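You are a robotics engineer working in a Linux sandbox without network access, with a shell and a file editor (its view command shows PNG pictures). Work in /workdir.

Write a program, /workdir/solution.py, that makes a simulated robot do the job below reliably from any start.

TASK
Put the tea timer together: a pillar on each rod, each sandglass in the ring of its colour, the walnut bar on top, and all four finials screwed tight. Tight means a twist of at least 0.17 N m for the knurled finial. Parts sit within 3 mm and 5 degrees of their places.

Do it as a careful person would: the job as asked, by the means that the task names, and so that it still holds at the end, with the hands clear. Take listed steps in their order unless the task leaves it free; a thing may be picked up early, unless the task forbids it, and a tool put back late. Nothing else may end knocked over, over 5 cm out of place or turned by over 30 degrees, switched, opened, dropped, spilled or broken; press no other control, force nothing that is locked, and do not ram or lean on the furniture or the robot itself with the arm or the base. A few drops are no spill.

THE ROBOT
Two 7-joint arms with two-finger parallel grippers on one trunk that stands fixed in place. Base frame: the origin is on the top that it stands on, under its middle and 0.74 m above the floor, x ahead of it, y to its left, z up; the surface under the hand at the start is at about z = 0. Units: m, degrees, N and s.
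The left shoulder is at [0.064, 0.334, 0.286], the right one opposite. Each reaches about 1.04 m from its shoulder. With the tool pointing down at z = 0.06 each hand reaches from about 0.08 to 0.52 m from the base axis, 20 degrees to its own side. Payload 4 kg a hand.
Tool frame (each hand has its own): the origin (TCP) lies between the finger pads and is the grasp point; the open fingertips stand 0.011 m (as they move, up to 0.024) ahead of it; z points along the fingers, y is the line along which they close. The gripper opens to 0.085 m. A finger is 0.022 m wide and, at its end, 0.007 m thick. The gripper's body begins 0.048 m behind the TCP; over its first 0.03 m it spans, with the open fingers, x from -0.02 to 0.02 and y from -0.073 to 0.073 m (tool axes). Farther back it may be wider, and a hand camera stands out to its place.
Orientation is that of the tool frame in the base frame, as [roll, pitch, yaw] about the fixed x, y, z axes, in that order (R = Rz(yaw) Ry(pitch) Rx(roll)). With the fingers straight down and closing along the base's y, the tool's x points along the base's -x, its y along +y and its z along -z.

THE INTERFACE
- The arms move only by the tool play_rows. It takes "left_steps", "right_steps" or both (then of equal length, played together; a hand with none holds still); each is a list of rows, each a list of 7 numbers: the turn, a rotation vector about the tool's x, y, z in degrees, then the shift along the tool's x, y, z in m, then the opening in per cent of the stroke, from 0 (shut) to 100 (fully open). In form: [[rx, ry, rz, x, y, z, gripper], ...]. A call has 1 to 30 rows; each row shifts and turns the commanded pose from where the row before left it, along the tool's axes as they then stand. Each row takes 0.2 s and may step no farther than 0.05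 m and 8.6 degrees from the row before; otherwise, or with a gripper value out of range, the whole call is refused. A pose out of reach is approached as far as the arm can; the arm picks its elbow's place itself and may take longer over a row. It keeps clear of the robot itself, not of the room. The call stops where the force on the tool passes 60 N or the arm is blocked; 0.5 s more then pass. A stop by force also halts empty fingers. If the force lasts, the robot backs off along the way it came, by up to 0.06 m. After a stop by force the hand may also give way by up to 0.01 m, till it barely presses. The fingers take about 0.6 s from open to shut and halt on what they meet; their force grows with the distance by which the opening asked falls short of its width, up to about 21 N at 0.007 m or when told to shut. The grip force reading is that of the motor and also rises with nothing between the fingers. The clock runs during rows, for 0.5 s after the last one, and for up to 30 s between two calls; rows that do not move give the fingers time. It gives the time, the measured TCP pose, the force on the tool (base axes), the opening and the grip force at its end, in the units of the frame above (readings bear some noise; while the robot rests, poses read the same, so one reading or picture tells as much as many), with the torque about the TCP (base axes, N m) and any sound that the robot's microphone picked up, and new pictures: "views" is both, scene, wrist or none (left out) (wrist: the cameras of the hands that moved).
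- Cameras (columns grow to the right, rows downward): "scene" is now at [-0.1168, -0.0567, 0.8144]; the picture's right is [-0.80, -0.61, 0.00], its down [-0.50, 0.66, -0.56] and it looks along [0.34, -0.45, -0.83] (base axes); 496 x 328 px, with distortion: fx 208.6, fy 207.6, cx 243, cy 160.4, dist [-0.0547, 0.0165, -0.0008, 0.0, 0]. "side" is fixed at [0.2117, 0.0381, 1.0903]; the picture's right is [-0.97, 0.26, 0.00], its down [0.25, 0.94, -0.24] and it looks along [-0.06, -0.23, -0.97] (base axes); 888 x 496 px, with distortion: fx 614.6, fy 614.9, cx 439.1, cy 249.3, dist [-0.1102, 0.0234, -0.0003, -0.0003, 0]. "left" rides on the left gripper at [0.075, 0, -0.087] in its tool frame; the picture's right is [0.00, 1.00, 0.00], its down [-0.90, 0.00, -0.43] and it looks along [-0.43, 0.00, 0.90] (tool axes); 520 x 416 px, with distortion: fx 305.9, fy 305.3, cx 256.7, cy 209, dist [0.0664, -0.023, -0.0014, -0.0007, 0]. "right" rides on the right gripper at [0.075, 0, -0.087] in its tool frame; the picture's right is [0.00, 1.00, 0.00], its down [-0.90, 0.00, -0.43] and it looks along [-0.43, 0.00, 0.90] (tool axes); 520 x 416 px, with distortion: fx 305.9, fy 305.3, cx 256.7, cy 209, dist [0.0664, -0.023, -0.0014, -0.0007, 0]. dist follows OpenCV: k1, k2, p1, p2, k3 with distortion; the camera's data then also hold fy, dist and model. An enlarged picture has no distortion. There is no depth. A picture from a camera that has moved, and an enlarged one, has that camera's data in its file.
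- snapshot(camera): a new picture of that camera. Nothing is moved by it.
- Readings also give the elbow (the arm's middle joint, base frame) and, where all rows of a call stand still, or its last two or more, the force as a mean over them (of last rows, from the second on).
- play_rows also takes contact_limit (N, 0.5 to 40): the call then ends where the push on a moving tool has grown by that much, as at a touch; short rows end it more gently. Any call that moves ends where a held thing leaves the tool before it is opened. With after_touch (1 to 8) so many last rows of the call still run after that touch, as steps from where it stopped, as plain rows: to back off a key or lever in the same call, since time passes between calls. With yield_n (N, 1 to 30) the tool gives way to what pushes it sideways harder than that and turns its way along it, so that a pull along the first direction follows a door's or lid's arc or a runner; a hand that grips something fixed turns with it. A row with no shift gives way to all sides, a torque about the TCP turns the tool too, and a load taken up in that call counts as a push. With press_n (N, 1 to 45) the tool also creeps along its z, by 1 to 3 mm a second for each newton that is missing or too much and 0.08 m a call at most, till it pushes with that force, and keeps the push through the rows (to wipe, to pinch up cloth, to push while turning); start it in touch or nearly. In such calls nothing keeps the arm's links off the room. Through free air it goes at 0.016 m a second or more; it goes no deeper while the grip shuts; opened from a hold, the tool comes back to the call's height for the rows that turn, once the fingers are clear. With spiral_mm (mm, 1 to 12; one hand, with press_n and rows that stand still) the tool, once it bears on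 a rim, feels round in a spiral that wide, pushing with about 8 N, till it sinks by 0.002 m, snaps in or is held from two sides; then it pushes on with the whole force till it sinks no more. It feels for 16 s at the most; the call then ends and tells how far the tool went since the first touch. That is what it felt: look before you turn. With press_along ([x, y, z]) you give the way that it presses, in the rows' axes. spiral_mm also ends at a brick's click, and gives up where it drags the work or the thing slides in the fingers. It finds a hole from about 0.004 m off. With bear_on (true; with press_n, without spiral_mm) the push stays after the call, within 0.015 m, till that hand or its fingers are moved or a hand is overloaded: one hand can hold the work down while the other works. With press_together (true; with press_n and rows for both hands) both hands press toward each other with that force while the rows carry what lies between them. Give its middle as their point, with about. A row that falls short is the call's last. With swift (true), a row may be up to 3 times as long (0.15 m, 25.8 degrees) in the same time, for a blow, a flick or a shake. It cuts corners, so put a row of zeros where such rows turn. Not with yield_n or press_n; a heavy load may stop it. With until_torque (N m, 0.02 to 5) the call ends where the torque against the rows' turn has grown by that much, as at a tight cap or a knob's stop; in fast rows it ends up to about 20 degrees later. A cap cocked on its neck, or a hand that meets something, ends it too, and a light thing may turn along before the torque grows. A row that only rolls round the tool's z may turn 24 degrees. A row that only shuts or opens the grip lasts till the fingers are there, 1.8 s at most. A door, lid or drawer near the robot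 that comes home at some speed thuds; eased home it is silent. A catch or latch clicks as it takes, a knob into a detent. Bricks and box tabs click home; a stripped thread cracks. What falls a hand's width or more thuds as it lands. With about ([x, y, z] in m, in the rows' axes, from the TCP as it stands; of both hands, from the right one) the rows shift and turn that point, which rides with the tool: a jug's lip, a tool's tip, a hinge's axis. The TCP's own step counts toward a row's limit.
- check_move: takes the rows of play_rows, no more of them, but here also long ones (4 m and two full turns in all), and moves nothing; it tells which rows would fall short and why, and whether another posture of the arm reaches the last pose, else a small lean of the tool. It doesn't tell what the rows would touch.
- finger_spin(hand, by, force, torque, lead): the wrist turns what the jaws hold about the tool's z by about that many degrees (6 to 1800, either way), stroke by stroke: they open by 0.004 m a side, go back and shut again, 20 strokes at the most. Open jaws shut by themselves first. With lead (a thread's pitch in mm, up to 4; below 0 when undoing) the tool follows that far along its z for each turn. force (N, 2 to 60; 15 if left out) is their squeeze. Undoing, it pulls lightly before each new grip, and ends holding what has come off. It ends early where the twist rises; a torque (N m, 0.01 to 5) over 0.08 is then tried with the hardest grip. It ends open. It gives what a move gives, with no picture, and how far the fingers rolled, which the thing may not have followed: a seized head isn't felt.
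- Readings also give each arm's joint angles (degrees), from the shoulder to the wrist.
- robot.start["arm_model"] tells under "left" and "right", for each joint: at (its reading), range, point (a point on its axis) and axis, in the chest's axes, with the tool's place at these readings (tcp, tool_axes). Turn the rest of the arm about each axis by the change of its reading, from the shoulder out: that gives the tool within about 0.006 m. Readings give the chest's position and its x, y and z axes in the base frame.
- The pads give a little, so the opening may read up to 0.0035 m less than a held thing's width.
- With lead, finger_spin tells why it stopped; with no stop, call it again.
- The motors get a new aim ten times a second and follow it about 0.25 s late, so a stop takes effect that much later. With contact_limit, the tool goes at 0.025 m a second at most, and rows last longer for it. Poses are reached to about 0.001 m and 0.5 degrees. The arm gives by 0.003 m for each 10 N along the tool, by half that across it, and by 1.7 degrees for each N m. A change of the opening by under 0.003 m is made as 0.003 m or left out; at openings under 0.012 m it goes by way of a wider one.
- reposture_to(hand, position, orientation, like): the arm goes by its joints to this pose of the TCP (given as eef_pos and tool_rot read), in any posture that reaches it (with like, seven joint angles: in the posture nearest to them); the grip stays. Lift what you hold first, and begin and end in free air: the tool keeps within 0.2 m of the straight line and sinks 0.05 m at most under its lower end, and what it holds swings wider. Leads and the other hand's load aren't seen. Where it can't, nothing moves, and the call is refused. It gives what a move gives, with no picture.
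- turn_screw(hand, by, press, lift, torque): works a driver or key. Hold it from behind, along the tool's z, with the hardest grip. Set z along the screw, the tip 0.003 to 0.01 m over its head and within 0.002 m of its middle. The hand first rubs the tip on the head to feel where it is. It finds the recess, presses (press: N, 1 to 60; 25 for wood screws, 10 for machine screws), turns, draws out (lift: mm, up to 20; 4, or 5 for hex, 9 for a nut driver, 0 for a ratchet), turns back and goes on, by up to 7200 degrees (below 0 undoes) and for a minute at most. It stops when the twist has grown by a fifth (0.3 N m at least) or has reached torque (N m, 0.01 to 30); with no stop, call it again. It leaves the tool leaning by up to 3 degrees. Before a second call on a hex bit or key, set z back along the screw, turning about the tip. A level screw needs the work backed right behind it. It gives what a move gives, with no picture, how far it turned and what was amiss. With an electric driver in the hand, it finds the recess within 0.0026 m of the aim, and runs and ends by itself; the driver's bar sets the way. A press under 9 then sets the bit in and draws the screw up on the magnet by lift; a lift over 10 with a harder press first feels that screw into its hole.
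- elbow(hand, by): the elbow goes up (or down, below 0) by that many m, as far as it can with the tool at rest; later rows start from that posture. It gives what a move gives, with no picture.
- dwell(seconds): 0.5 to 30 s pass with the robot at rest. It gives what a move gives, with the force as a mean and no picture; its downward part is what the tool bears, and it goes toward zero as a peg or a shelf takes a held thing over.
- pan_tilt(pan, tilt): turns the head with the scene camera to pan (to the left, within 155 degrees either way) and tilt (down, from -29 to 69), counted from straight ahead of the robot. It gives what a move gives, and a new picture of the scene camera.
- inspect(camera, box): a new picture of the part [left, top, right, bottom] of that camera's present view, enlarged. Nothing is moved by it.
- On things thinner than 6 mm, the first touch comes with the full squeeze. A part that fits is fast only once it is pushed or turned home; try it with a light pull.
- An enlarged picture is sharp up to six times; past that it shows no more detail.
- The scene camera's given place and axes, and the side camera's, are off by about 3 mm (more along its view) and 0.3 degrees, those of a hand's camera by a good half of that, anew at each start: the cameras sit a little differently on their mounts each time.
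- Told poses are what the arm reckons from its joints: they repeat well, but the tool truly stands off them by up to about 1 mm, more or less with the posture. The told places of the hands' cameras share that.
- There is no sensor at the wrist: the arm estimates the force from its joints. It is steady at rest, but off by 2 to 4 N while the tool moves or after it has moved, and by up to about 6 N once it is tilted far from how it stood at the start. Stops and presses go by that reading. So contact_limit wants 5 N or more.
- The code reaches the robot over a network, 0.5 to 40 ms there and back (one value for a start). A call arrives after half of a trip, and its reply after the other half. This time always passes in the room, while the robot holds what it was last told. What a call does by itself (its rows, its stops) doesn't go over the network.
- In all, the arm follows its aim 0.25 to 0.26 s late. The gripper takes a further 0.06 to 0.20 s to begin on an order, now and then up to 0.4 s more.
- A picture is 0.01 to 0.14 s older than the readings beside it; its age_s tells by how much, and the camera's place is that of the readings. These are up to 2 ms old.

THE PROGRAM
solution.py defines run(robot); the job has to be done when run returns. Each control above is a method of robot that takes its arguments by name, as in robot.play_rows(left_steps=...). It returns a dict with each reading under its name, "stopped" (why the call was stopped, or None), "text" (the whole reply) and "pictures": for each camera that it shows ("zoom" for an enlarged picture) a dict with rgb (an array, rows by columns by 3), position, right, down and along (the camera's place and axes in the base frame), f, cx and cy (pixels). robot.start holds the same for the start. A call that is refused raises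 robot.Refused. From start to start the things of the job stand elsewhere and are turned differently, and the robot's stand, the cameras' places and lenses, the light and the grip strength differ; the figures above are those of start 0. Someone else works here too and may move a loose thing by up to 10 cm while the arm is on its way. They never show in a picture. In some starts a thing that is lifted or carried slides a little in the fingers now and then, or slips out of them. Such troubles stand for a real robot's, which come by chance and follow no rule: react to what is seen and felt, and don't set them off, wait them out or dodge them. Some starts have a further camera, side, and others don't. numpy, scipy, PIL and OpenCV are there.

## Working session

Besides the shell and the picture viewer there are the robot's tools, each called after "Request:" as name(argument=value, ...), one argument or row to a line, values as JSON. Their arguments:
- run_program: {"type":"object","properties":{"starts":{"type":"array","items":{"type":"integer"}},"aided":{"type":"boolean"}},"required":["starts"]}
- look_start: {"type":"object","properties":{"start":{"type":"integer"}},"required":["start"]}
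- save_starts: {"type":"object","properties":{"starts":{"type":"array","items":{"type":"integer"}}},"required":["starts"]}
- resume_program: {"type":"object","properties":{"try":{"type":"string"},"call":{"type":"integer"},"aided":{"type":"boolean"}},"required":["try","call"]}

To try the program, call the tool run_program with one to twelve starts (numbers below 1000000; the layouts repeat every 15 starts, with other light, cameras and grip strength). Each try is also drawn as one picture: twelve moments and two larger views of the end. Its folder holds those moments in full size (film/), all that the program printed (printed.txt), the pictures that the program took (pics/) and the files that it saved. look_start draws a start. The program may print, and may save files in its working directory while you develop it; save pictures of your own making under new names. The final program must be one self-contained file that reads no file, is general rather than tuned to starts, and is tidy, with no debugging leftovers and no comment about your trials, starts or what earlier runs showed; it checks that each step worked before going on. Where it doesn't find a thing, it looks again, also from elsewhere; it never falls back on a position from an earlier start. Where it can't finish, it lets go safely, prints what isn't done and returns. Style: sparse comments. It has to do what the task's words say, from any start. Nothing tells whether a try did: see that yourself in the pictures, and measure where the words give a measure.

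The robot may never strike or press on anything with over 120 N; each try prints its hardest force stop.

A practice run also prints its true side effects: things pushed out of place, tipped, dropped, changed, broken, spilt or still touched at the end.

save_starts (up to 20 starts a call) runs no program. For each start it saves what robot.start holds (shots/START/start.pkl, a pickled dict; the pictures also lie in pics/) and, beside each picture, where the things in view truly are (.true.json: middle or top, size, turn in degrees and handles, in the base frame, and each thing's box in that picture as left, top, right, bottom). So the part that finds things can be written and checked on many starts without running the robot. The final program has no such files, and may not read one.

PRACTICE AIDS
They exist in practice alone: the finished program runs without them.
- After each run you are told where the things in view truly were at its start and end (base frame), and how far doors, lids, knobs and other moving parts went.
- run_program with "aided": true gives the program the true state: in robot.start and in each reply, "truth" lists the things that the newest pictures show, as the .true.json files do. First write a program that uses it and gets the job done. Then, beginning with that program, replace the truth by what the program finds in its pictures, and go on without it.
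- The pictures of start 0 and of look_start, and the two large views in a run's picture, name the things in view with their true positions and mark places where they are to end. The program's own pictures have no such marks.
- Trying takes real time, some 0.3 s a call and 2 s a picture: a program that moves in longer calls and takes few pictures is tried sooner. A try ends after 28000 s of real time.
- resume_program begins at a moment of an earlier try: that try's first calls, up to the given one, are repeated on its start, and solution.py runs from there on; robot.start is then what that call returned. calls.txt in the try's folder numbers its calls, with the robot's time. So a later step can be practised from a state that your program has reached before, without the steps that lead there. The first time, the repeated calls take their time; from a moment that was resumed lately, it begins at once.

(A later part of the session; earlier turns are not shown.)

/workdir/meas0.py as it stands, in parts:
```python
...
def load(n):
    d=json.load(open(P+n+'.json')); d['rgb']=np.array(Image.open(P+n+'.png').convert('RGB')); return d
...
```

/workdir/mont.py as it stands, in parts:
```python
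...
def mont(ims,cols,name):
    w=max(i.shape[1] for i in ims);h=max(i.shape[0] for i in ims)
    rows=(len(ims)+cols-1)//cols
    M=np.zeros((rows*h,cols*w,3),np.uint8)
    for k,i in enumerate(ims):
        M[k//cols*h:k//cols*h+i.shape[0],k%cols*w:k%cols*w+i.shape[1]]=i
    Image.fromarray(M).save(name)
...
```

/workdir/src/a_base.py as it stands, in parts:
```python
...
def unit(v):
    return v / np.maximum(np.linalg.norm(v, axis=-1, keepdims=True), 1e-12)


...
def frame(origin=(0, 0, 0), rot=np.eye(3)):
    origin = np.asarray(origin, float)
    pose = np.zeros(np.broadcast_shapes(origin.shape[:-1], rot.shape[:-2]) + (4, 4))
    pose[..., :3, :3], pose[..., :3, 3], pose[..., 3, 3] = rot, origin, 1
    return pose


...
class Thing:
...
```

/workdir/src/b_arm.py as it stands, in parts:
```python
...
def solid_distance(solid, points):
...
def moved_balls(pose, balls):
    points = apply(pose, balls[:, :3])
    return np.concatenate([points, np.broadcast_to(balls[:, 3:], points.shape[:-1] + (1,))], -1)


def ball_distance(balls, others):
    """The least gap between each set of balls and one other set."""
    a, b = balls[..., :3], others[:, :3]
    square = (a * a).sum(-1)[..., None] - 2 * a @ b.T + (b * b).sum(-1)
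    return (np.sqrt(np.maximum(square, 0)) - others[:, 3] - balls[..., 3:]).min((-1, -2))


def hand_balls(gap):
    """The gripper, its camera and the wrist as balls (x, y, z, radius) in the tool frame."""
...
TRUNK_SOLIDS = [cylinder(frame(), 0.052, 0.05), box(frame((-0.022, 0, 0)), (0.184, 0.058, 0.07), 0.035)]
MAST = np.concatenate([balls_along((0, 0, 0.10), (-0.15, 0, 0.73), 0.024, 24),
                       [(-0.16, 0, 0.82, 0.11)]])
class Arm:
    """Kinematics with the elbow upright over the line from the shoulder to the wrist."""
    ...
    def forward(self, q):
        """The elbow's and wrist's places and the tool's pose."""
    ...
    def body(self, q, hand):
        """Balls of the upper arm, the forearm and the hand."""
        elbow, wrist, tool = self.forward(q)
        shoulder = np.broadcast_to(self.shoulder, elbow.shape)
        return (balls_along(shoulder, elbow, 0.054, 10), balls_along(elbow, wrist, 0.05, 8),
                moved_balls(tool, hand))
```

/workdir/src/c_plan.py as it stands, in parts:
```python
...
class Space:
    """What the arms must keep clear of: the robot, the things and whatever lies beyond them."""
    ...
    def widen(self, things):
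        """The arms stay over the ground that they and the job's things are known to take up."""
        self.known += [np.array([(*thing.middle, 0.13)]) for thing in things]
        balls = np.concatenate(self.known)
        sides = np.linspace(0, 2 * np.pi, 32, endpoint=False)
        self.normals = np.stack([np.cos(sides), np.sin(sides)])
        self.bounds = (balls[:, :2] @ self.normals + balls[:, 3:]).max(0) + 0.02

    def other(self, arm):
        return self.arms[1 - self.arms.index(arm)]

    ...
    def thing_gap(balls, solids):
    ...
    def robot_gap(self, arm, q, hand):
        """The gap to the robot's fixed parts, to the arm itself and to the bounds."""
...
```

Request:
run_program(
  starts=[1],
  aided=true,
)

```text
start 1: the program ran to its end; ended at 38 s after 227 calls; force stops 0; side effects: none; picture: runs/010_start1/film.png
truly, at the start (base frame, m): brass pillar middle [0.087, 0.185, 0.055], turned -90.0 degrees; brass pillar middle [0.145, 0.185, 0.055], turned -90.0 degrees; brass pillar middle [0.203, 0.185, 0.055], turned -90.0 degrees; brass pillar middle [0.261, 0.185, 0.055], turned -90.0 degrees; green sandglass middle [0.141, 0.377, 0.048], turned -95.0 degrees; yellow sandglass middle [0.014, 0.196, 0.048], turned -106.0 degrees; red sandglass middle [0.219, 0.341, 0.048], turned -82.0 degrees; walnut top bar middle [0.313, -0.286, 0.021], turned -92.0 degrees; knurled finial middle [-0.023, -0.102, 0.013], turned -72.0 degrees; knurled finial middle [0.01, -0.25, 0.013], turned -108.0 degrees; knurled finial middle [0.169, -0.198, 0.013], turned -84.0 degrees; knurled finial middle [0.246, -0.142, 0.013], turned -127.0 degrees; marble timer base middle [0.16, 0.005, 0.067], turned -90.0 degrees; pillar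 holder middle [0.174, 0.185, 0.016], turned -90.0 degrees; teak slat middle [0.335, 0.655, 0.021], turned -90.0 degrees; teak slat middle [0.26, 0.655, 0.021], turned -90.0 degrees
truly, at the end (base frame, m): brass pillar middle [0.087, 0.185, 0.055], turned -90.0 degrees; brass pillar middle [0.145, 0.185, 0.055], turned -90.0 degrees; brass pillar middle [0.203, 0.185, 0.055], turned -90.0 degrees; brass pillar middle [0.261, 0.185, 0.055], turned -90.0 degrees; green sandglass middle [0.141, 0.377, 0.048], turned -95.0 degrees; yellow sandglass middle [0.014, 0.196, 0.048], turned -106.0 degrees; red sandglass middle [0.219, 0.341, 0.048], turned -82.0 degrees; walnut top bar middle [0.313, -0.286, 0.021], turned -92.0 degrees; knurled finial middle [-0.023, -0.102, 0.013], turned -72.0 degrees; knurled finial middle [0.01, -0.25, 0.013], turned -108.0 degrees; knurled finial middle [0.169, -0.198, 0.013], turned -84.0 degrees; knurled finial middle [0.246, -0.142, 0.013], turned -127.0 degrees; bar rest middle [0.313, -0.286, 0.007], turned -92.0 degrees; teak slat middle [0.335, 0.655, 0.021], turned -90.0 degrees; copper pipe middle [0.11, 0.525, 0.108], turned -90.0 degrees; teak slat middle [0.26, 0.655, 0.021], turned -90.0 degrees
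blocked (-0.02, -0.16, 0.24) the right arm has nowhere to make way
blocked (0.14, 0.15, 0.24) the right arm has no clear way
blocked (-0.02, 0.16, 0.24) the left arm has nowhere to make way
blocked (0.24, -0.05, 0.24) the right arm has no clear way
220
```

```bash
cd /workdir && cat > lib.py <<'EOF'
import glob,pickle,json,re,sys,time
_src=''.join(open(f).read() for f in sorted(glob.glob('/workdir/src/*.py')))
open('/tmp/_all.py','w').write(_src)
exec(compile(_src,'/tmp/_all.py','exec'))
np.set_printoptions(precision=4,suppress=True,linewidth=170)
def start(s): return pickle.load(open(f'/workdir/shots/{s}/start.pkl','rb'))
EOF
cat > an_probe.py <<'EOF'
from lib import *
import collections
st=start(1); arms={h:Arm(h,st) for h in('left','right')}; S=Space(list(arms.values()),st)
out=sum([pickle.load(open(f,'rb')) for f in sys.argv[1:]],[]); res=collections.defaultdict(list)
for name,g,gnow,poses,txt,qo in out:
    m=re.search(r'\(row (\d+): ([^;]*);(?: short by ([\d.]+) m)?',txt)
    if not m: res['ok'].append(0); continue
    k=int(m[1])-1; why=m[2]
    if k<3: res['early '+why].append(0); continue
    arm=arms[name]; p=poses[k].copy(); way=unit(poses[k][:3,3]-poses[k-1][:3,3]); p[:3,3]-=way*min(float(m[3] or 0),0.008)
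    hb=hand_balls(g); H=moved_balls(p,hb); oth=S.other(arm)
    def bd(o):
        d=np.linalg.norm(H[:,None,:3]-o[None,:,:3],axis=-1)-H[:,3:]-o[:,3]; i,j=np.unravel_index(d.argmin(),d.shape); return d.min(),i,o[j,2]
    ts=np.min([solid_distance(s,H[:,:3])-H[:,3] for s in TRUNK_SOLIDS],0)
    c={'ocol':bd(oth.column),'oarm':bd(np.concatenate(oth.body(qo,hand_balls(.085)))),'mast':bd(MAST),'own':bd(arm.column),'trunk':(ts.min(),ts.argmin(),0)}
    w=min(c,key=lambda k:c[k][0]); res[why+' '+w].append((round(c[w][0]*1e3),tuple(hb[c[w][1]].round(3).tolist()),round(c[w][2],2),g,p[2,3].round(2)))
for k,v in res.items():
    print(k,len(v))
    if v[0]!=0:
        by=collections.defaultdict(list)
        for x in v: by[(x[1][0],abs(x[1][1]),x[1][2])].append(x[0])
        for b,l in sorted(by.items(),key=lambda x:-x[0][2]): print('    ',b,sorted(l))
EOF
python3 an_probe.py runs/010_start1/probe.pkl
```

```text
the arm would meet the robot's body oarm 2
     (0.0, 0.0, -0.26) [4, 13]
the arm would meet the robot's body mast 39
     (-0.007, 0.021, 0.019) [10]
     (0.007, 0.037, 0.013) [1]
     (0.0, 0.046, -0.066) [3, 7, 7, 8, 9]
     (0.0, 0.048, -0.066) [0, 0, 1, 2, 6, 6]
     (0.0, 0.051, -0.066) [-5, -4, 3]
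     (0.078, 0.0, -0.097) [-20, -17, -16, -15, -14, -13, -12, -10, 1, 5]
     (0.0, 0.025, -0.105) [-17, -12, -12, -12, -5, -4, -3, 1, 5]
     (0.0, 0.0, -0.205) [-2]
     (0.0, 0.0, -0.26) [4, 12, 17]
the arm would meet the other arm oarm 19
     (0.0, 0.046, -0.066) [22, 22, 23]
     (0.0, 0.051, -0.066) [19]
     (0.0, 0.048, -0.066) [18, 21, 24]
     (0.078, 0.0, -0.097) [-36, 3, 5, 8, 12]
     (0.0, 0.025, -0.105) [-4, 20]
     (0.0, 0.0, -0.15) [28]
     (0.045, 0.0, -0.172) [-25, 20, 23]
     (0.0, 0.0, -0.26) [3]
the arm would meet the robot's body trunk 33
     (-0.007, 0.021, 0.019) [0]
     (-0.007, 0.027, 0.017) [-27, -27, -15]
     (-0.007, 0.037, 0.013) [-25, 2]
     (0.007, 0.037, -0.004) [-15]
     (0.0, 0.029, -0.011) [-18, -9]
     (0.0, 0.035, -0.013) [-19, -16, -16, -11, -7, 3]
     (0.0, 0.045, -0.017) [-12]
     (0.0, 0.046, -0.066) [-28, -28, -28, -25, -18, -10, 4]
     (0.0, 0.051, -0.066) [-27]
     (0.0, 0.048, -0.066) [-31, -31, -30]
     (0.0, 0.02, -0.068) [-19, -14, -11]
     (0.0, 0.025, -0.105) [-11, -10, 3]
the arm would meet the robot's body ocol 19
     (0.007, 0.037, 0.013) [4]
     (0.0, 0.051, -0.066) [8, 11]
     (0.0, 0.048, -0.066) [9, 13]
     (0.0, 0.046, -0.066) [11, 12, 12, 12, 17, 20]
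     (0.078, 0.0, -0.097) [-7, -4, -1, 1, 3, 11]
     (0.045, 0.0, -0.172) [7, 14]
ok 52
the arm would meet the other arm ocol 13
     (0.007, 0.027, 0.017) [3]
     (0.0, 0.035, -0.013) [22]
     (0.0, 0.046, -0.066) [15, 17, 20]
     (0.0, 0.051, -0.066) [14, 16, 19]
     (0.078, 0.0, -0.097) [0, 1, 8, 21]
     (0.0, 0.025, -0.105) [14]
early the arm would meet the other arm 5
joint 4 at its end (1 is at the shoulder) trunk 11
     (0.0, 0.029, -0.011) [38, 135]
     (0.0, 0.045, -0.033) [3]
     (0.0, 0.046, -0.066) [88, 93, 115]
     (0.078, 0.0, -0.097) [67, 84]
     (0.0, 0.025, -0.105) [95, 115, 136]
the arm would meet the robot's body own 4
     (0.0, 0.051, -0.066) [6, 8]
     (0.0, 0.046, -0.066) [15]
     (0.0, 0.048, -0.066) [12]
early joint 4 at its end (1 is at the shoulder) 12
joint 4 at its end (1 is at the shoulder) own 11
     (0.0, 0.051, -0.066) [127]
     (0.0, 0.048, -0.066) [92, 117]
     (0.078, 0.0, -0.097) [60, 69]
     (0.0, 0.025, -0.105) [66, 96, 98, 101, 107]
     (0.0, 0.0, -0.205) [125]
```

```bash
cd /workdir
cat > ls_shots.py <<'EOF'
import pickle,sys
for d in sys.argv[1:]:
    s=pickle.load(open(d+'/shots.pkl','rb'))
    print(d,' | '.join(f"{x['n']}{x['args']['camera'][0]}{'z' if x['control']=='inspect' else ''} {x['tag']}" for x in s))
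EOF
python3 ls_shots.py runs/007_start1 | cut -c1-2600; ls runs/007_start1/pics | head -12; cat m.py mont.py
```

```text
runs/007_start1 1sz survey | 2sz survey | 3sz survey | 4sz survey | 7r gate pillar | 10r near pillar | 14r lifted pillar | 15rz lifted pillar | 17r hover pillar | 18rz hover pillar | 28r placed pillar | 32r gate pillar | 35r near pillar | 39r lifted pillar | 40rz lifted pillar | 42r hover pillar | 43rz hover pillar | 50r placed pillar | 54r gate pillar | 57r near pillar | 61r lifted pillar | 62rz lifted pillar | 65r hover pillar | 66rz hover pillar | 76r placed pillar | 79r gate pillar | 82r near pillar | 86r lifted pillar | 87rz lifted pillar | 89r hover pillar | 90rz hover pillar | 97r placed pillar | 101r gate glass | 104r near glass | 108r lifted glass | 109rz lifted glass | 112r hover glass | 113rz hover glass | 122r placed glass | 128r gate glass | 131r near glass | 135r lifted glass | 136rz lifted glass | 138r hover glass | 139rz hover glass | 146r placed glass | 150l gate glass | 153l near glass | 158l lifted glass | 159lz lifted glass | 162l hover glass | 163lz hover glass | 172l placed glass | 176l gate bar | 179l near bar | 183l lifted bar | 184lz lifted bar | 187l hover bar | 188lz hover bar | 195l placed bar | 198l gate finial | 201l near finial | 205l lifted finial | 206lz lifted finial | 208l hover finial | 209lz hover finial | 216l placed finial | 221l gate finial | 224l near finial | 228l lifted finial | 229lz lifted finial | 231l hover finial | 232lz hover finial | 239l placed finial | 244l gate finial | 247l near finial | 251l lifted finial | 252lz lifted finial | 254l hover finial | 255lz hover finial | 262l placed finial | 267l after | 268r after | 269s after | 270sz after | 271sz after | 272sz after | 273sz after
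000_left.json
000_left.png
000_right.json
000_right.png
000_scene.json
000_scene.png
000_side.json
000_side.png
001_zoom.json
001_zoom.png
002_zoom.json
002_zoom.png
import sys, numpy as np
from PIL import Image
from mont import mont
mont([np.array(Image.open(f).convert('RGB')) for f in sys.argv[3:]],int(sys.argv[2]),sys.argv[1])
import pickle, sys, numpy as np
from PIL import Image
def mont(ims,cols,name):
    w=max(i.shape[1] for i in ims);h=max(i.shape[0] for i in ims)
    rows=(len(ims)+cols-1)//cols
    M=np.zeros((rows*h,cols*w,3),np.uint8)
    for k,i in enumerate(ims):
        M[k//cols*h:k//cols*h+i.shape[0],k%cols*w:k%cols*w+i.shape[1]]=i
    Image.fromarray(M).save(name)
if __name__=='__main__':
    D=[pickle.load(open(f'shots/{s}/start.pkl','rb')) for s in range(15)]
    mont([D[s]['pictures']['side']['rgb'] for s in (1,9,5,12)],2,'pics/m_side.png')
    mont([D[s]['pictures']['scene']['rgb'] for s in range(12)],3,'pics/m_scene.png')
    mont([D[s]['pictures']['right']['rgb'] for s in range(9)],3,'pics/m_right.png')
```

```bash
cd /workdir && P=runs/007_start1/pics; python3 m.py pics/a.png 3 $P/007_right.png $P/010_right.png $P/014_right.png $P/015_zoom.png $P/017_right.png $P/018_zoom.png $P/101_right.png $P/104_right.png $P/108_right.png; python3 m.py pics/b.png 3 $P/112_right.png $P/113_zoom.png $P/122_right.png $P/176_left.png $P/183_left.png $P/187_left.png $P/198_left.png $P/208_left.png $P/209_zoom.png; python3 -c "
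from PIL import Image
for f in ('015_zoom','001_zoom','000_side'): print(Image.open('$P/'+f+'.png').size)"
```

```text
Traceback (most recent call last):
  File "/workdir/m.py", line 4, in <module>
    mont([np.array(Image.open(f).convert('RGB')) for f in sys.argv[3:]],int(sys.argv[2]),sys.argv[1])
                   ~~~~~~~~~~^^^
FileNotFoundError: [Errno 2] No such file or directory: 'runs/007_start1/pics/007_right.png'
Traceback (most recent call last):
  File "/workdir/m.py", line 4, in <module>
    mont([np.array(Image.open(f).convert('RGB')) for f in sys.argv[3:]],int(sys.argv[2]),sys.argv[1])
                   ~~~~~~~~~~^^^
FileNotFoundError: [Errno 2] No such file or directory: 'runs/007_start1/pics/112_right.png'
Traceback (most recent call last):
  File "<string>", line 3, in <module>
    for f in ('015_zoom','001_zoom','000_side'): print(Image.open('runs/007_start1/pics/'+f+'.png').size)
                                                       ~~~~~~~~~~^^^^^^^^^^^^^^^^^^^^^^^^^^^^^^^^^^
FileNotFoundError: [Errno 2] No such file or directory: 'runs/007_start1/pics/015_zoom.png'
```

View /workdir/pics/a.png

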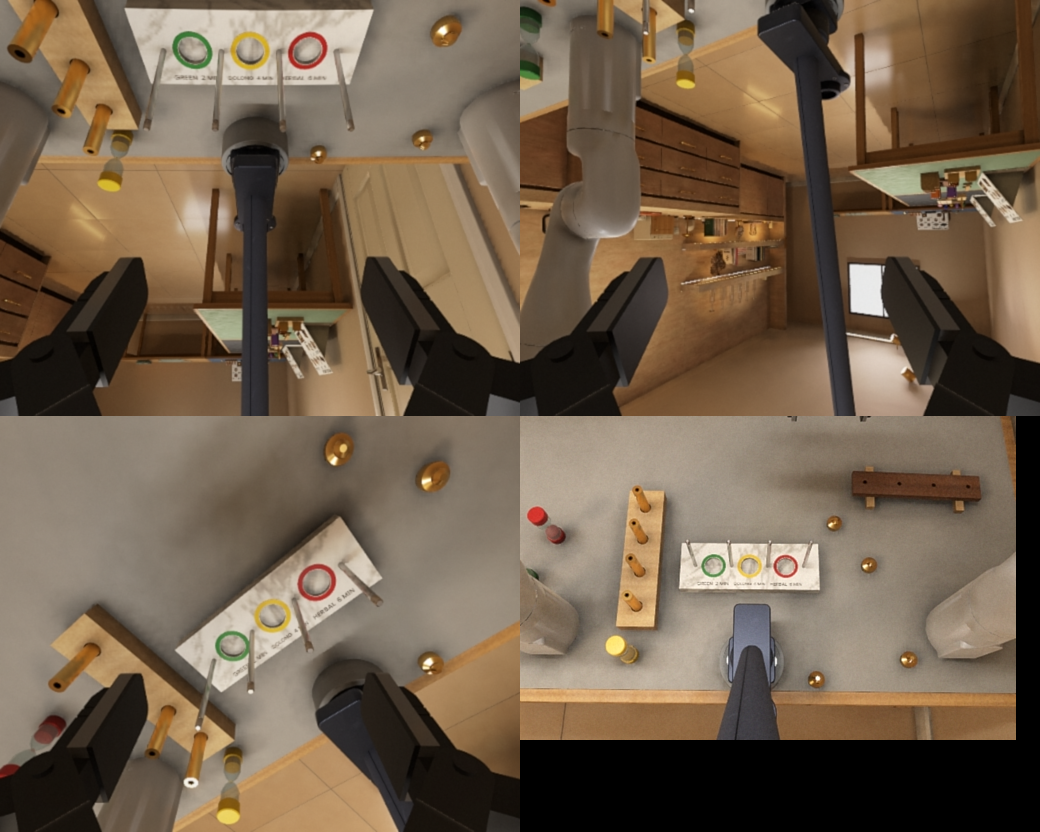

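View /workdir/pics/b.png

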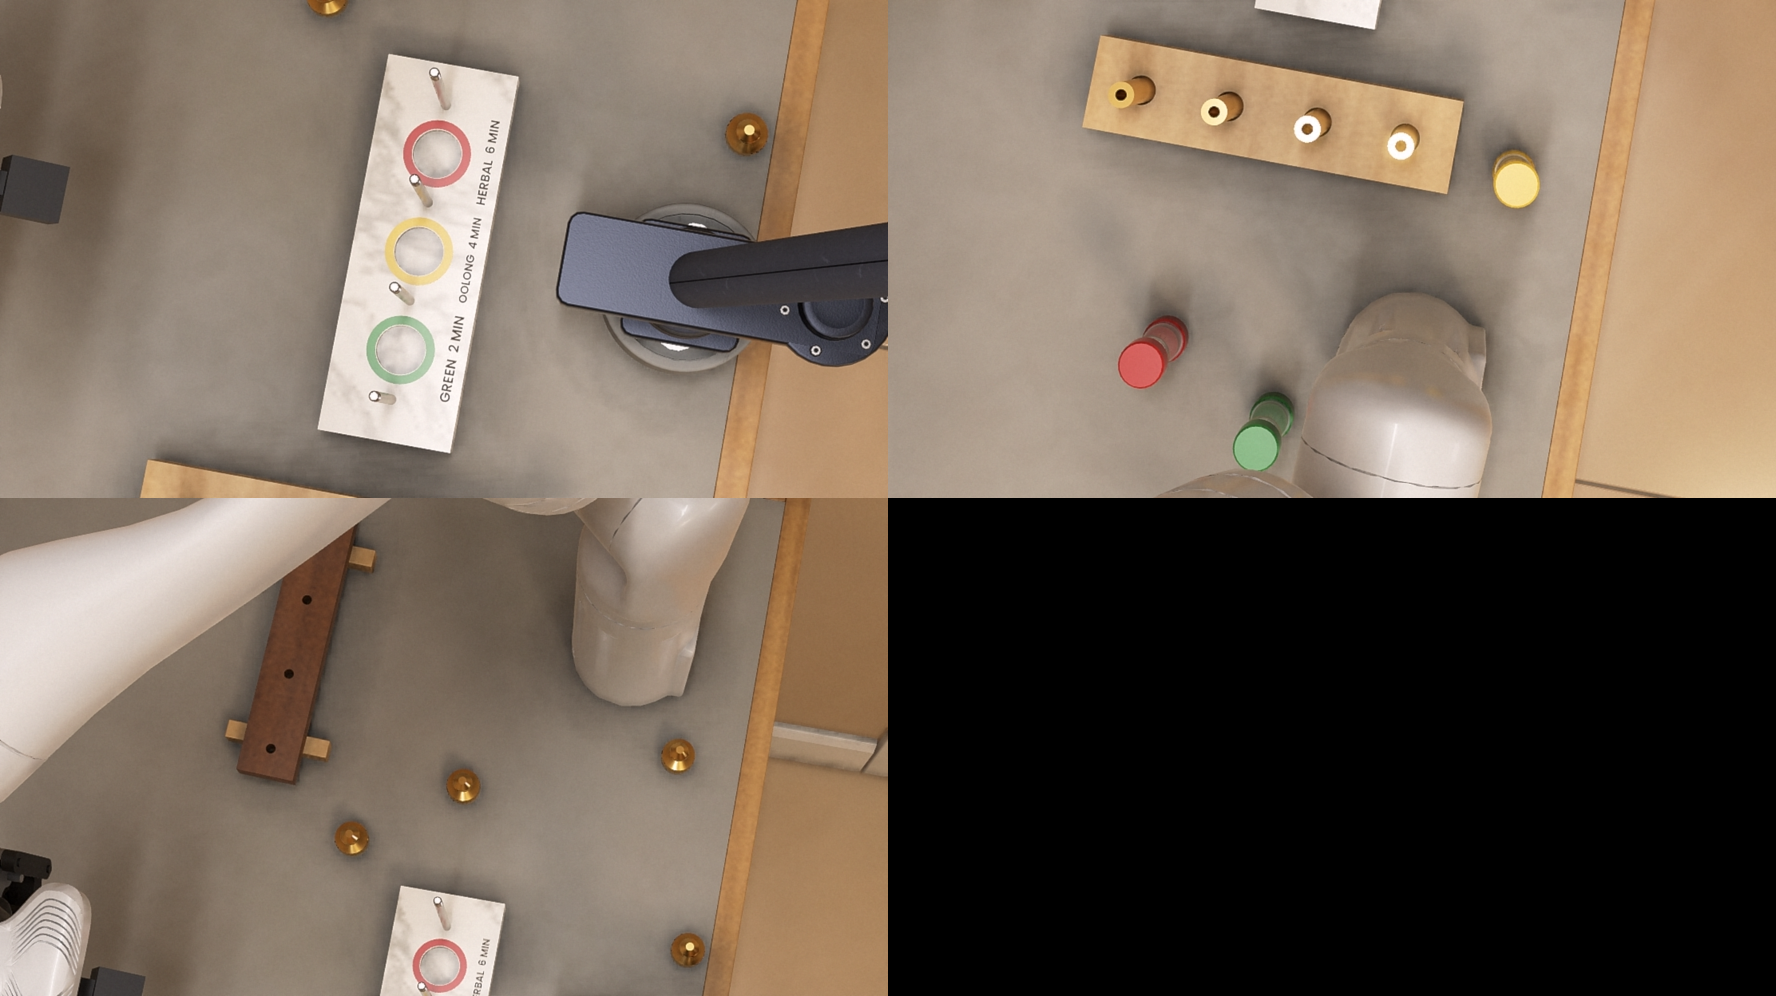

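```bash
cd /workdir && ls runs/007_start1/pics/*.png | wc -l; ls runs/007_start1/pics/ | sed -n 17,32p | tr '\n' ' '; cat >> lib.py <<'EOF'
from PIL import Image
from mont import mont
def shots(d):
    S=pickle.load(open(f'/workdir/runs/{d}/shots.pkl','rb'))
    for k,x in enumerate(S):
        for c,p in x['pic'].items():
            x['file']=f'/workdir/runs/{d}/pics/{k+1:03d}_{c}.png'; x['p']=p
    return S
def pic(x):
    return dict(x['p'],rgb=np.array(Image.open(x['file']).convert('RGB')))
EOF
python3 - <<'EOF'
from lib import *
S={x['n']:x for x in shots('007_start1')}
mont([pic(S[n])['rgb'] for n in (7,10,14,15,17,18,101,104,108)],3,'pics/a.png')
mont([pic(S[n])['rgb'] for n in (112,113,122,176,183,187,198,208,209)],3,'pics/b.png')
print({k:(v if k!='rgb' else v.shape) for k,v in pic(S[15]).items()}); print({k:(v if k!='rgb' else v.shape) for k,v in pic(S[14]).items()})
EOF
```

```text
92
008_right.json 008_right.png 011_right.json 011_right.png 016_right.json 016_right.png 017_zoom.json 017_zoom.png 019_right.json 019_right.png 020_zoom.json 020_zoom.png 032_right.json 032_right.png 037_right.json 037_right.png Traceback (most recent call last):
  File "<stdin>", line 3, in <module>
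  File "/workdir/lib.py", line 16, in pic
    return dict(x['p'],rgb=np.array(Image.open(x['file']).convert('RGB')))
                                    ~~~~~~~~~~^^^^^^^^^^^
    fp = builtins.open(filename, "rb")
FileNotFoundError: [Errno 2] No such file or directory: '/workdir/runs/007_start1/pics/005_right.png'
```

View /workdir/pics/a.png

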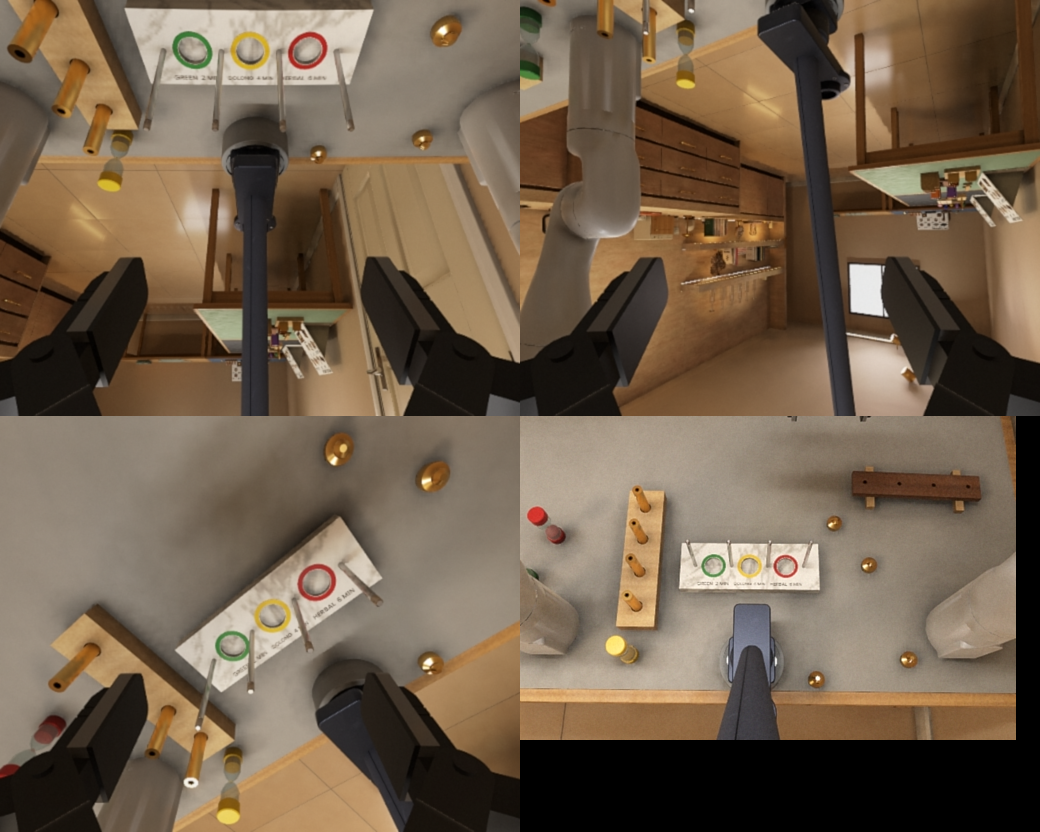

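View /workdir/pics/b.png

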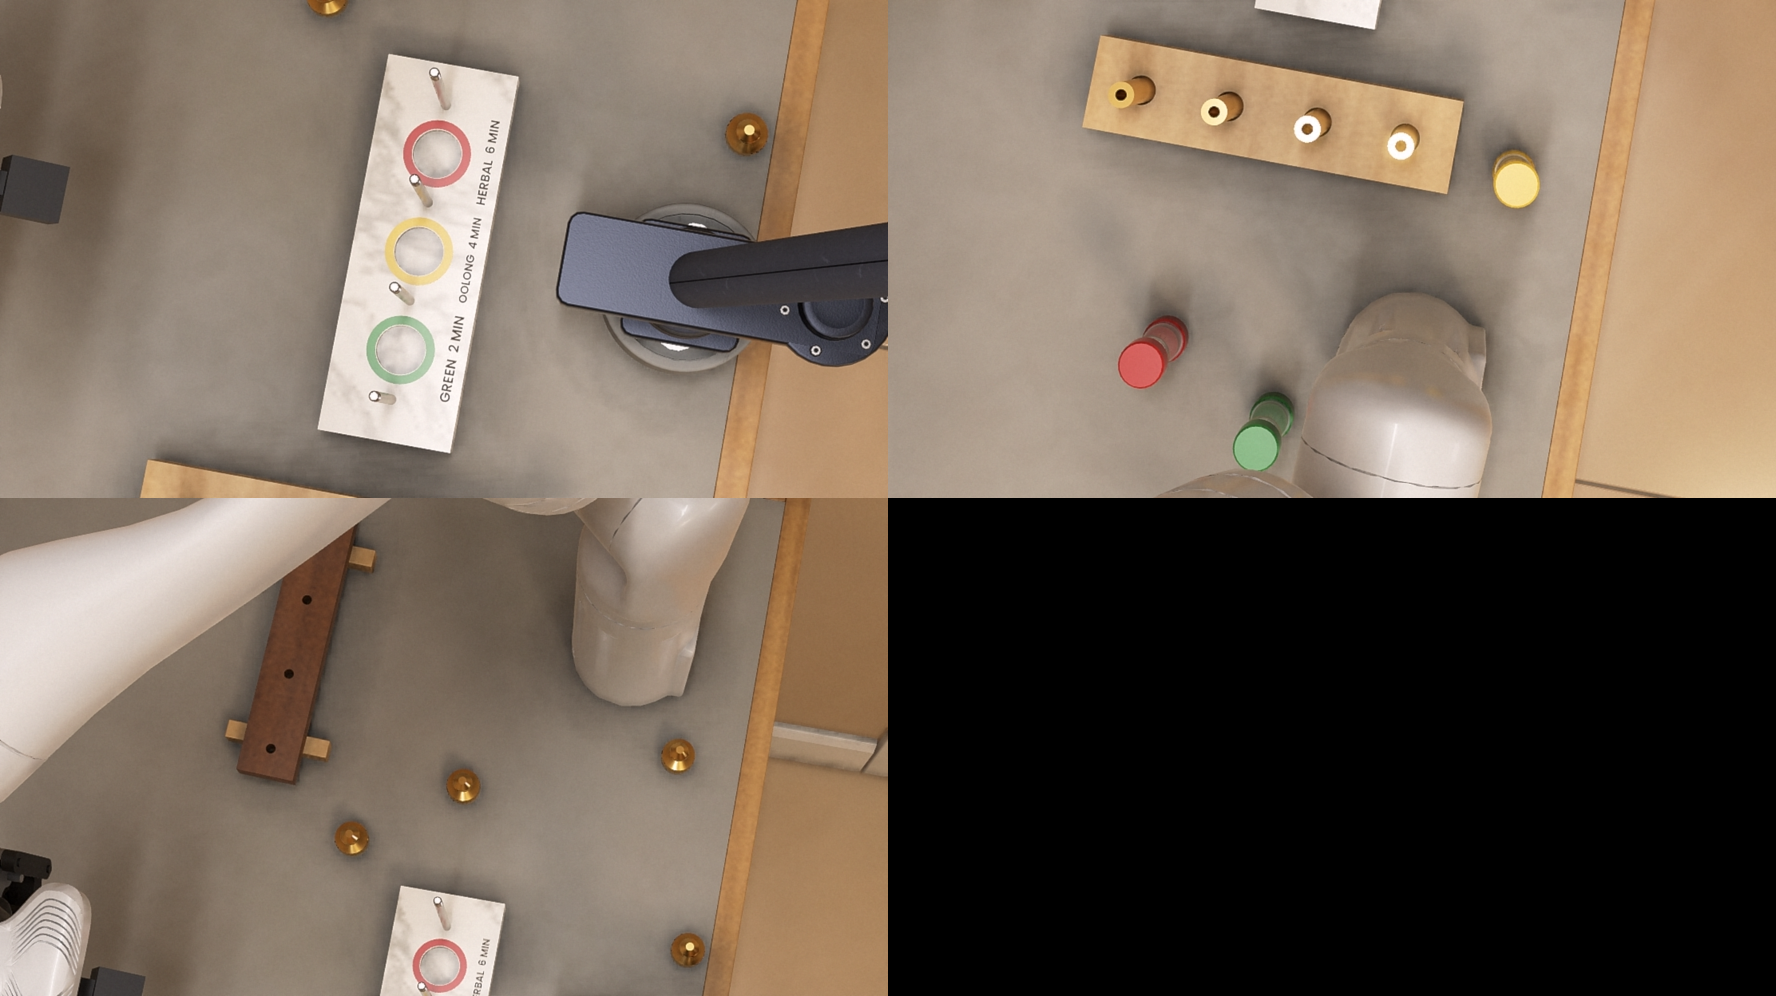

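```bash
cd /workdir && python3 - <<'EOF'
s=open('lib.py').read()
s=s.replace("""    for k,x in enumerate(S):
        for c,p in x['pic'].items():
            x['file']=f'/workdir/runs/{d}/pics/{k+1:03d}_{c}.png'; x['p']=p
""","""    F=sorted((f for f in glob.glob(f'/workdir/runs/{d}/pics/*.png') if '/000_' not in f),key=lambda f:int(f.split('/')[-1].split('_')[0]))
    for f,x in zip(F,S):
        for c,p in x['pic'].items():
            assert f.endswith(c+'.png'); x['file']=f; x['p']=p
""")
open('lib.py','w').write(s)
EOF
rm pics/a.png pics/b.png; python3 - <<'EOF'
from lib import *
S={x['n']:x for x in shots('007_start1')}
mont([pic(S[n])['rgb'] for n in (7,10,14,15,17,18,101,104,108)],3,'pics/a.png')
mont([pic(S[n])['rgb'] for n in (112,113,122,176,183,187,198,208,209)],3,'pics/b.png')
print({k:(v if k!='rgb' else v.shape) for k,v in pic(S[15]).items()}); print({k:(v if k!='rgb' else v.shape) for k,v in pic(S[14]).items()})
EOF
```

```text
{'position': array([0.2407, 0.2507, 0.325 ]), 'right': array([ 0.8651, -0.5016, -0.0013]), 'down': array([-0.4522, -0.7811,  0.4306]), 'along': array([-0.2171, -0.372 , -0.9026]), 'f': 738.9, 'cx': 257.8, 'cy': 221.5, 'age_s': 0.035, 'rgb': (417, 520, 3)}
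{'position': array([0.2406, 0.2506, 0.3249]), 'right': array([ 0.8651, -0.5016, -0.0014]), 'down': array([-0.4522, -0.7811,  0.4305]), 'along': array([-0.217 , -0.3719, -0.9026]), 'f': 305.9, 'cx': 256.7, 'cy': 209.0, 'fy': 305.3, 'dist': array([ 0.0664, -0.023 , -0.0014, -0.0007,  0.    ]), 'model': 'radial', 'age_s': 0.039, 'rgb': (416, 520, 3)}
```

View /workdir/pics/a.png

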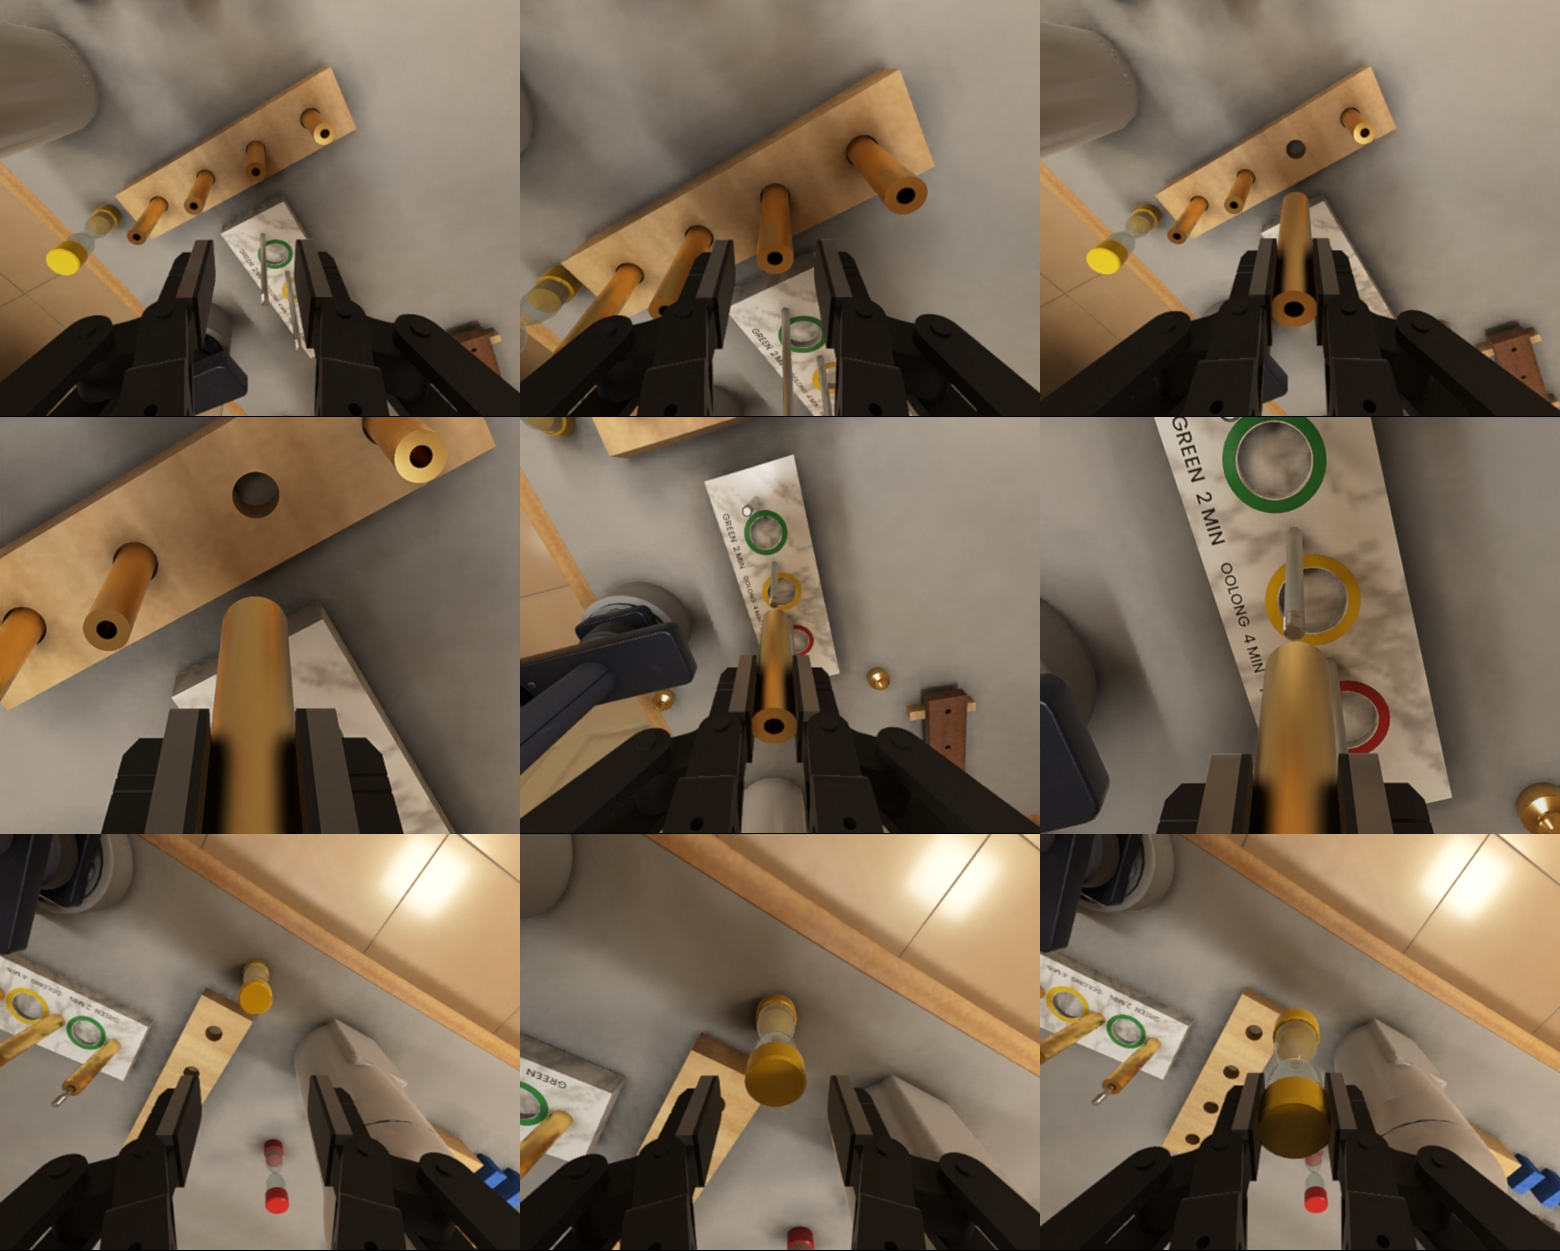

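View /workdir/pics/b.png

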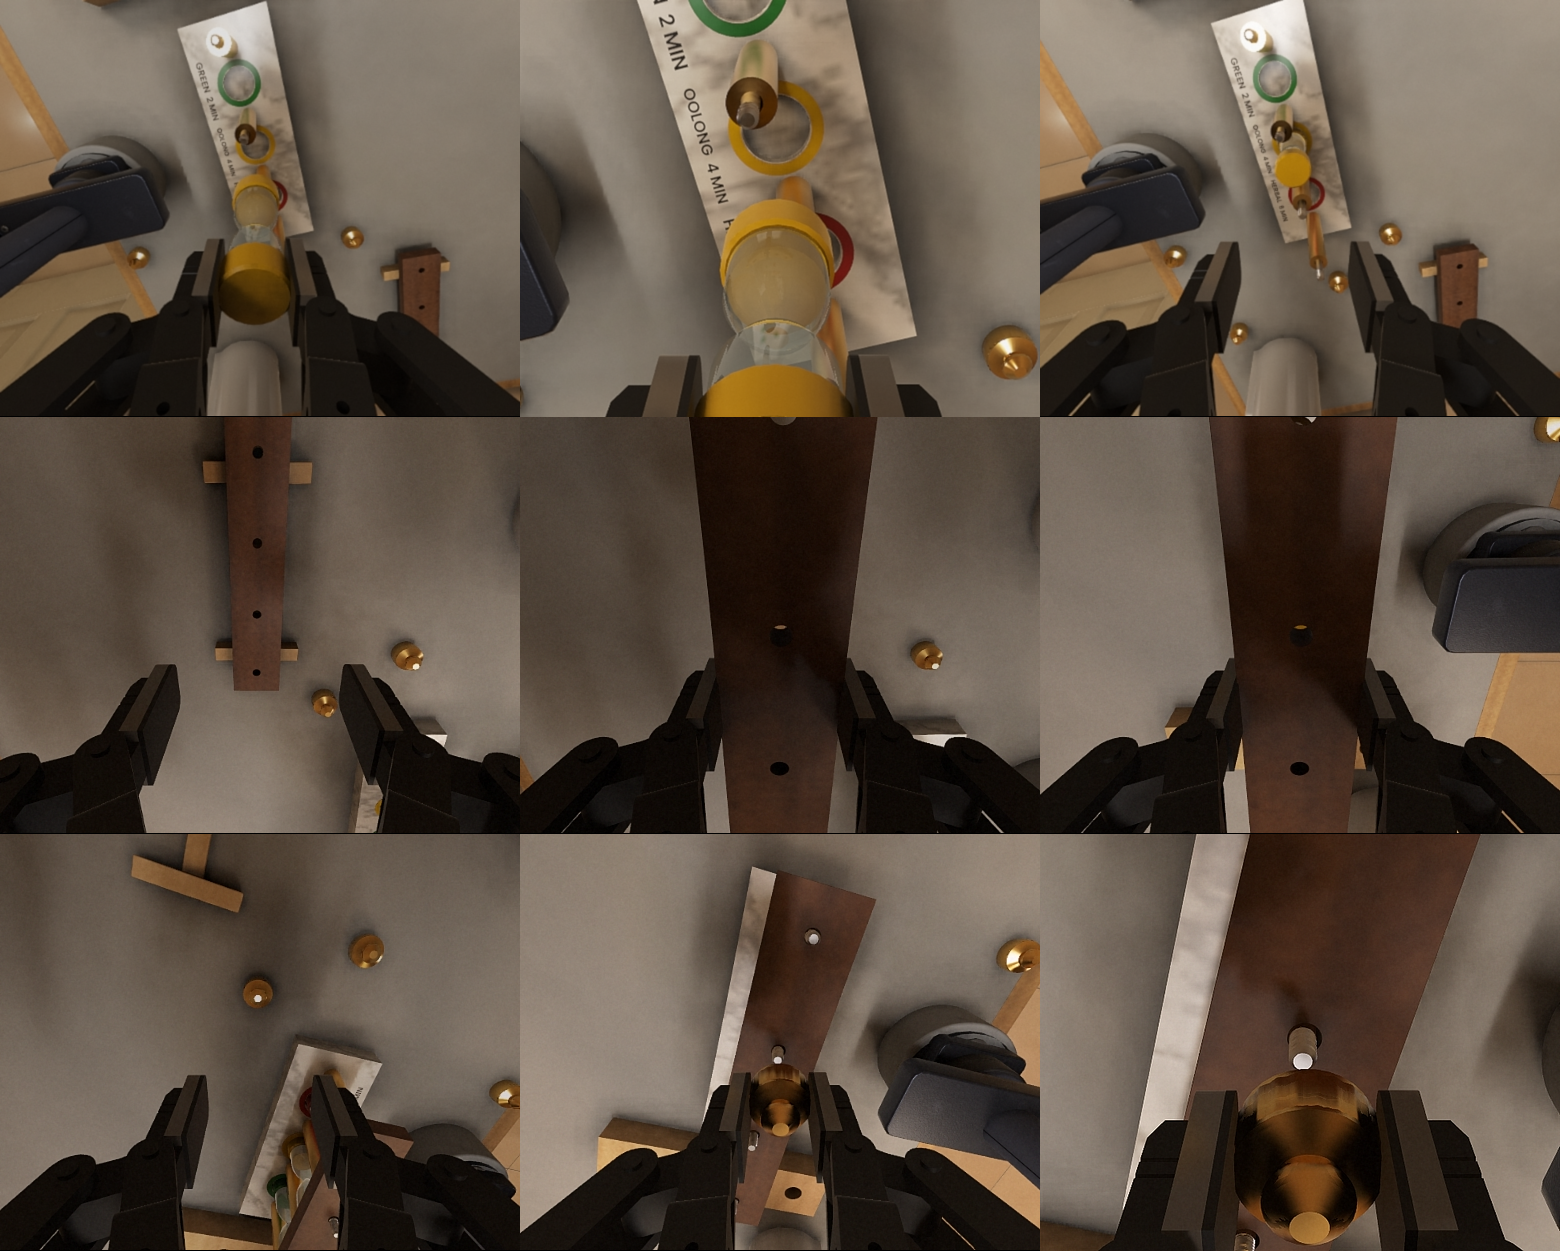

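```bash
cd /workdir
cat > dbg.py <<'EOF'
from lib import *
st=start(1); arms=[Arm(h,st) for h in('left','right')]; S=Space(arms,st)
S.widen([Thing('pillar',frame(p)) for p in [(0.3,0.5,0),(0.3,-0.5,0),(-0.05,0.3,0),(-0.05,-0.3,0)]])
L,R=arms; H=hand_balls(0.085)
print(R.signs,np.degrees(R.limits).T)
for q in ([15,12,0,92,0,76,0],[-15,12,0,92,0,76,0]):
    q=np.radians(q); print(R.forward(q)[2][:3,3],S.robot_gap(R,q[None],H))
    up,fo,ha=R.body(q[None],H); whole=np.concatenate([up[...,2:,:],fo,ha],-2)
    print(ball_distance(whole,MAST),ball_distance(whole,L.column),ball_distance(ha,R.column),S.thing_gap(ha,TRUNK_SOLIDS),(S.bounds - whole[..., :2] @ S.normals - whole[..., 3:]).min((-1, -2)))
print(S.bounds)
EOF
python3 dbg.py; cat tplan.py
```

```text
[ 1.  1. -1.  1. -1.  1. -1.] [[-175. -126. -175.    2. -175. -117. -175.]
 [ 175.  126.  175.  145.  175.  117.  175.]]
[ 0.4393 -0.2284  0.3117] [-0.0306]
[0.2762] [0.5566] [0.3256] [1.] [-0.0306]
[ 0.4393 -0.4316  0.3117] [-0.0781]
[0.2855] [0.5666] [0.3256] [1.] [-0.0781]
[0.5154 0.599  0.6622 0.704  0.7266 0.7324 0.7267 0.6989 0.65   0.5819 0.4971 0.4272 0.3975 0.3582 0.311  0.2869 0.29   0.2869 0.311  0.3582 0.3975 0.4272 0.4971 0.5819
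 0.65   0.6989 0.7267 0.7324 0.7157 0.6772 0.6185 0.5418]
import pickle, json, glob, time, sys
src=''.join(open(f).read() for f in ['src/a_base.py','src/b_arm.py','src/c_plan.py']); exec(src)
def truth(s):
    T={}
    for f in glob.glob(f'shots/{s}/pics/*.true.json'):
        for t in json.load(open(f))['things']: T[(t['name'],tuple(t['centre']))]=t
    out=[]
    for t in T.values():
        n=t['name']; p=frame((*t['centre'][:2],t['foot_top_z'][0]),turn(2,np.radians(t['yaw'])))
        if n=='brass pillar': out.append(Thing('pillar',p))
        elif 'sandglass' in n: out.append(Thing('glass',p,n.split()[0]))
        elif 'finial' in n: out.append(Thing('finial',p))
        elif 'top bar' in n: out.append(Thing('bar',p)); out.append(Thing('rest',shifted(p,-0.014*UP)))
    P=[t for t in out if t.kind=='pillar']
    out.append(Thing('holder',frame(np.mean([t.at for t in P],0)*[1,1,0],P[0].pose[:3,:3]@turn(2,np.pi/2))))
    b={1:(.16,.005,-90),8:(.16,.005,-90),11:(.16,.005,-90),13:(.16,.005,-90),9:(.16,-.095,-90)}.get(s%15,(.251,-.308,-45))
    out.append(Thing('base',frame((b[0],b[1],0),turn(2,np.radians(b[2])))))
    return out
def desc(p):
    if p is None: return '-'
    t=p.pick.poses[-1]; return f"{p.arm.name[0]}{np.degrees(np.arcsin(t[2,0]))*-1:.0f}:{p.cost:.1f}"
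if __name__=='__main__':
  for s in range(15):
    st=pickle.load(open(f'shots/{s}/start.pkl','rb')); arms=[Arm(h,st) for h in('left','right')]
    S=Space(arms,st); S.things=truth(s); S.widen(S.things); base=S.things[-1].pose
    t0=time.time(); print('start',s)
    for kind in ('pillar','glass','bar','finial'):
        line=[]
        ts=[t for t in S.things if t.kind==kind]
        for t in ts:
            goals={'pillar':[base@frame((x,0,SLAB[2])) for x in RODS],'glass':[base@frame((RINGS.get(t.colour,0),0,0.018))],'bar':[base@frame((0,0,BAR_SEAT))],'finial':[base@frame((x,0,FINIAL_SEAT)) for x in RODS]}[kind]
            pl=S.transfers(t,goals,kind=='finial')
            txt=' '.join(map(desc,pl))
            if all(p is None for p in pl) : txt+=' relay '+desc(S.transfers(t,[base@frame((0.0,0.13,0))])[0])
            line.append(txt)
        for i,t in enumerate(ts):
            t.pose={'pillar':base@frame((RODS[i],0,SLAB[2])),'glass':base@frame((RINGS.get(t.colour,0),0,0.018)),'bar':base@frame((0,0,BAR_SEAT)),'finial':t.pose}[kind]
        print('  ',kind,' | '.join(line))
    print('   t',round(time.time()-t0,1))
```

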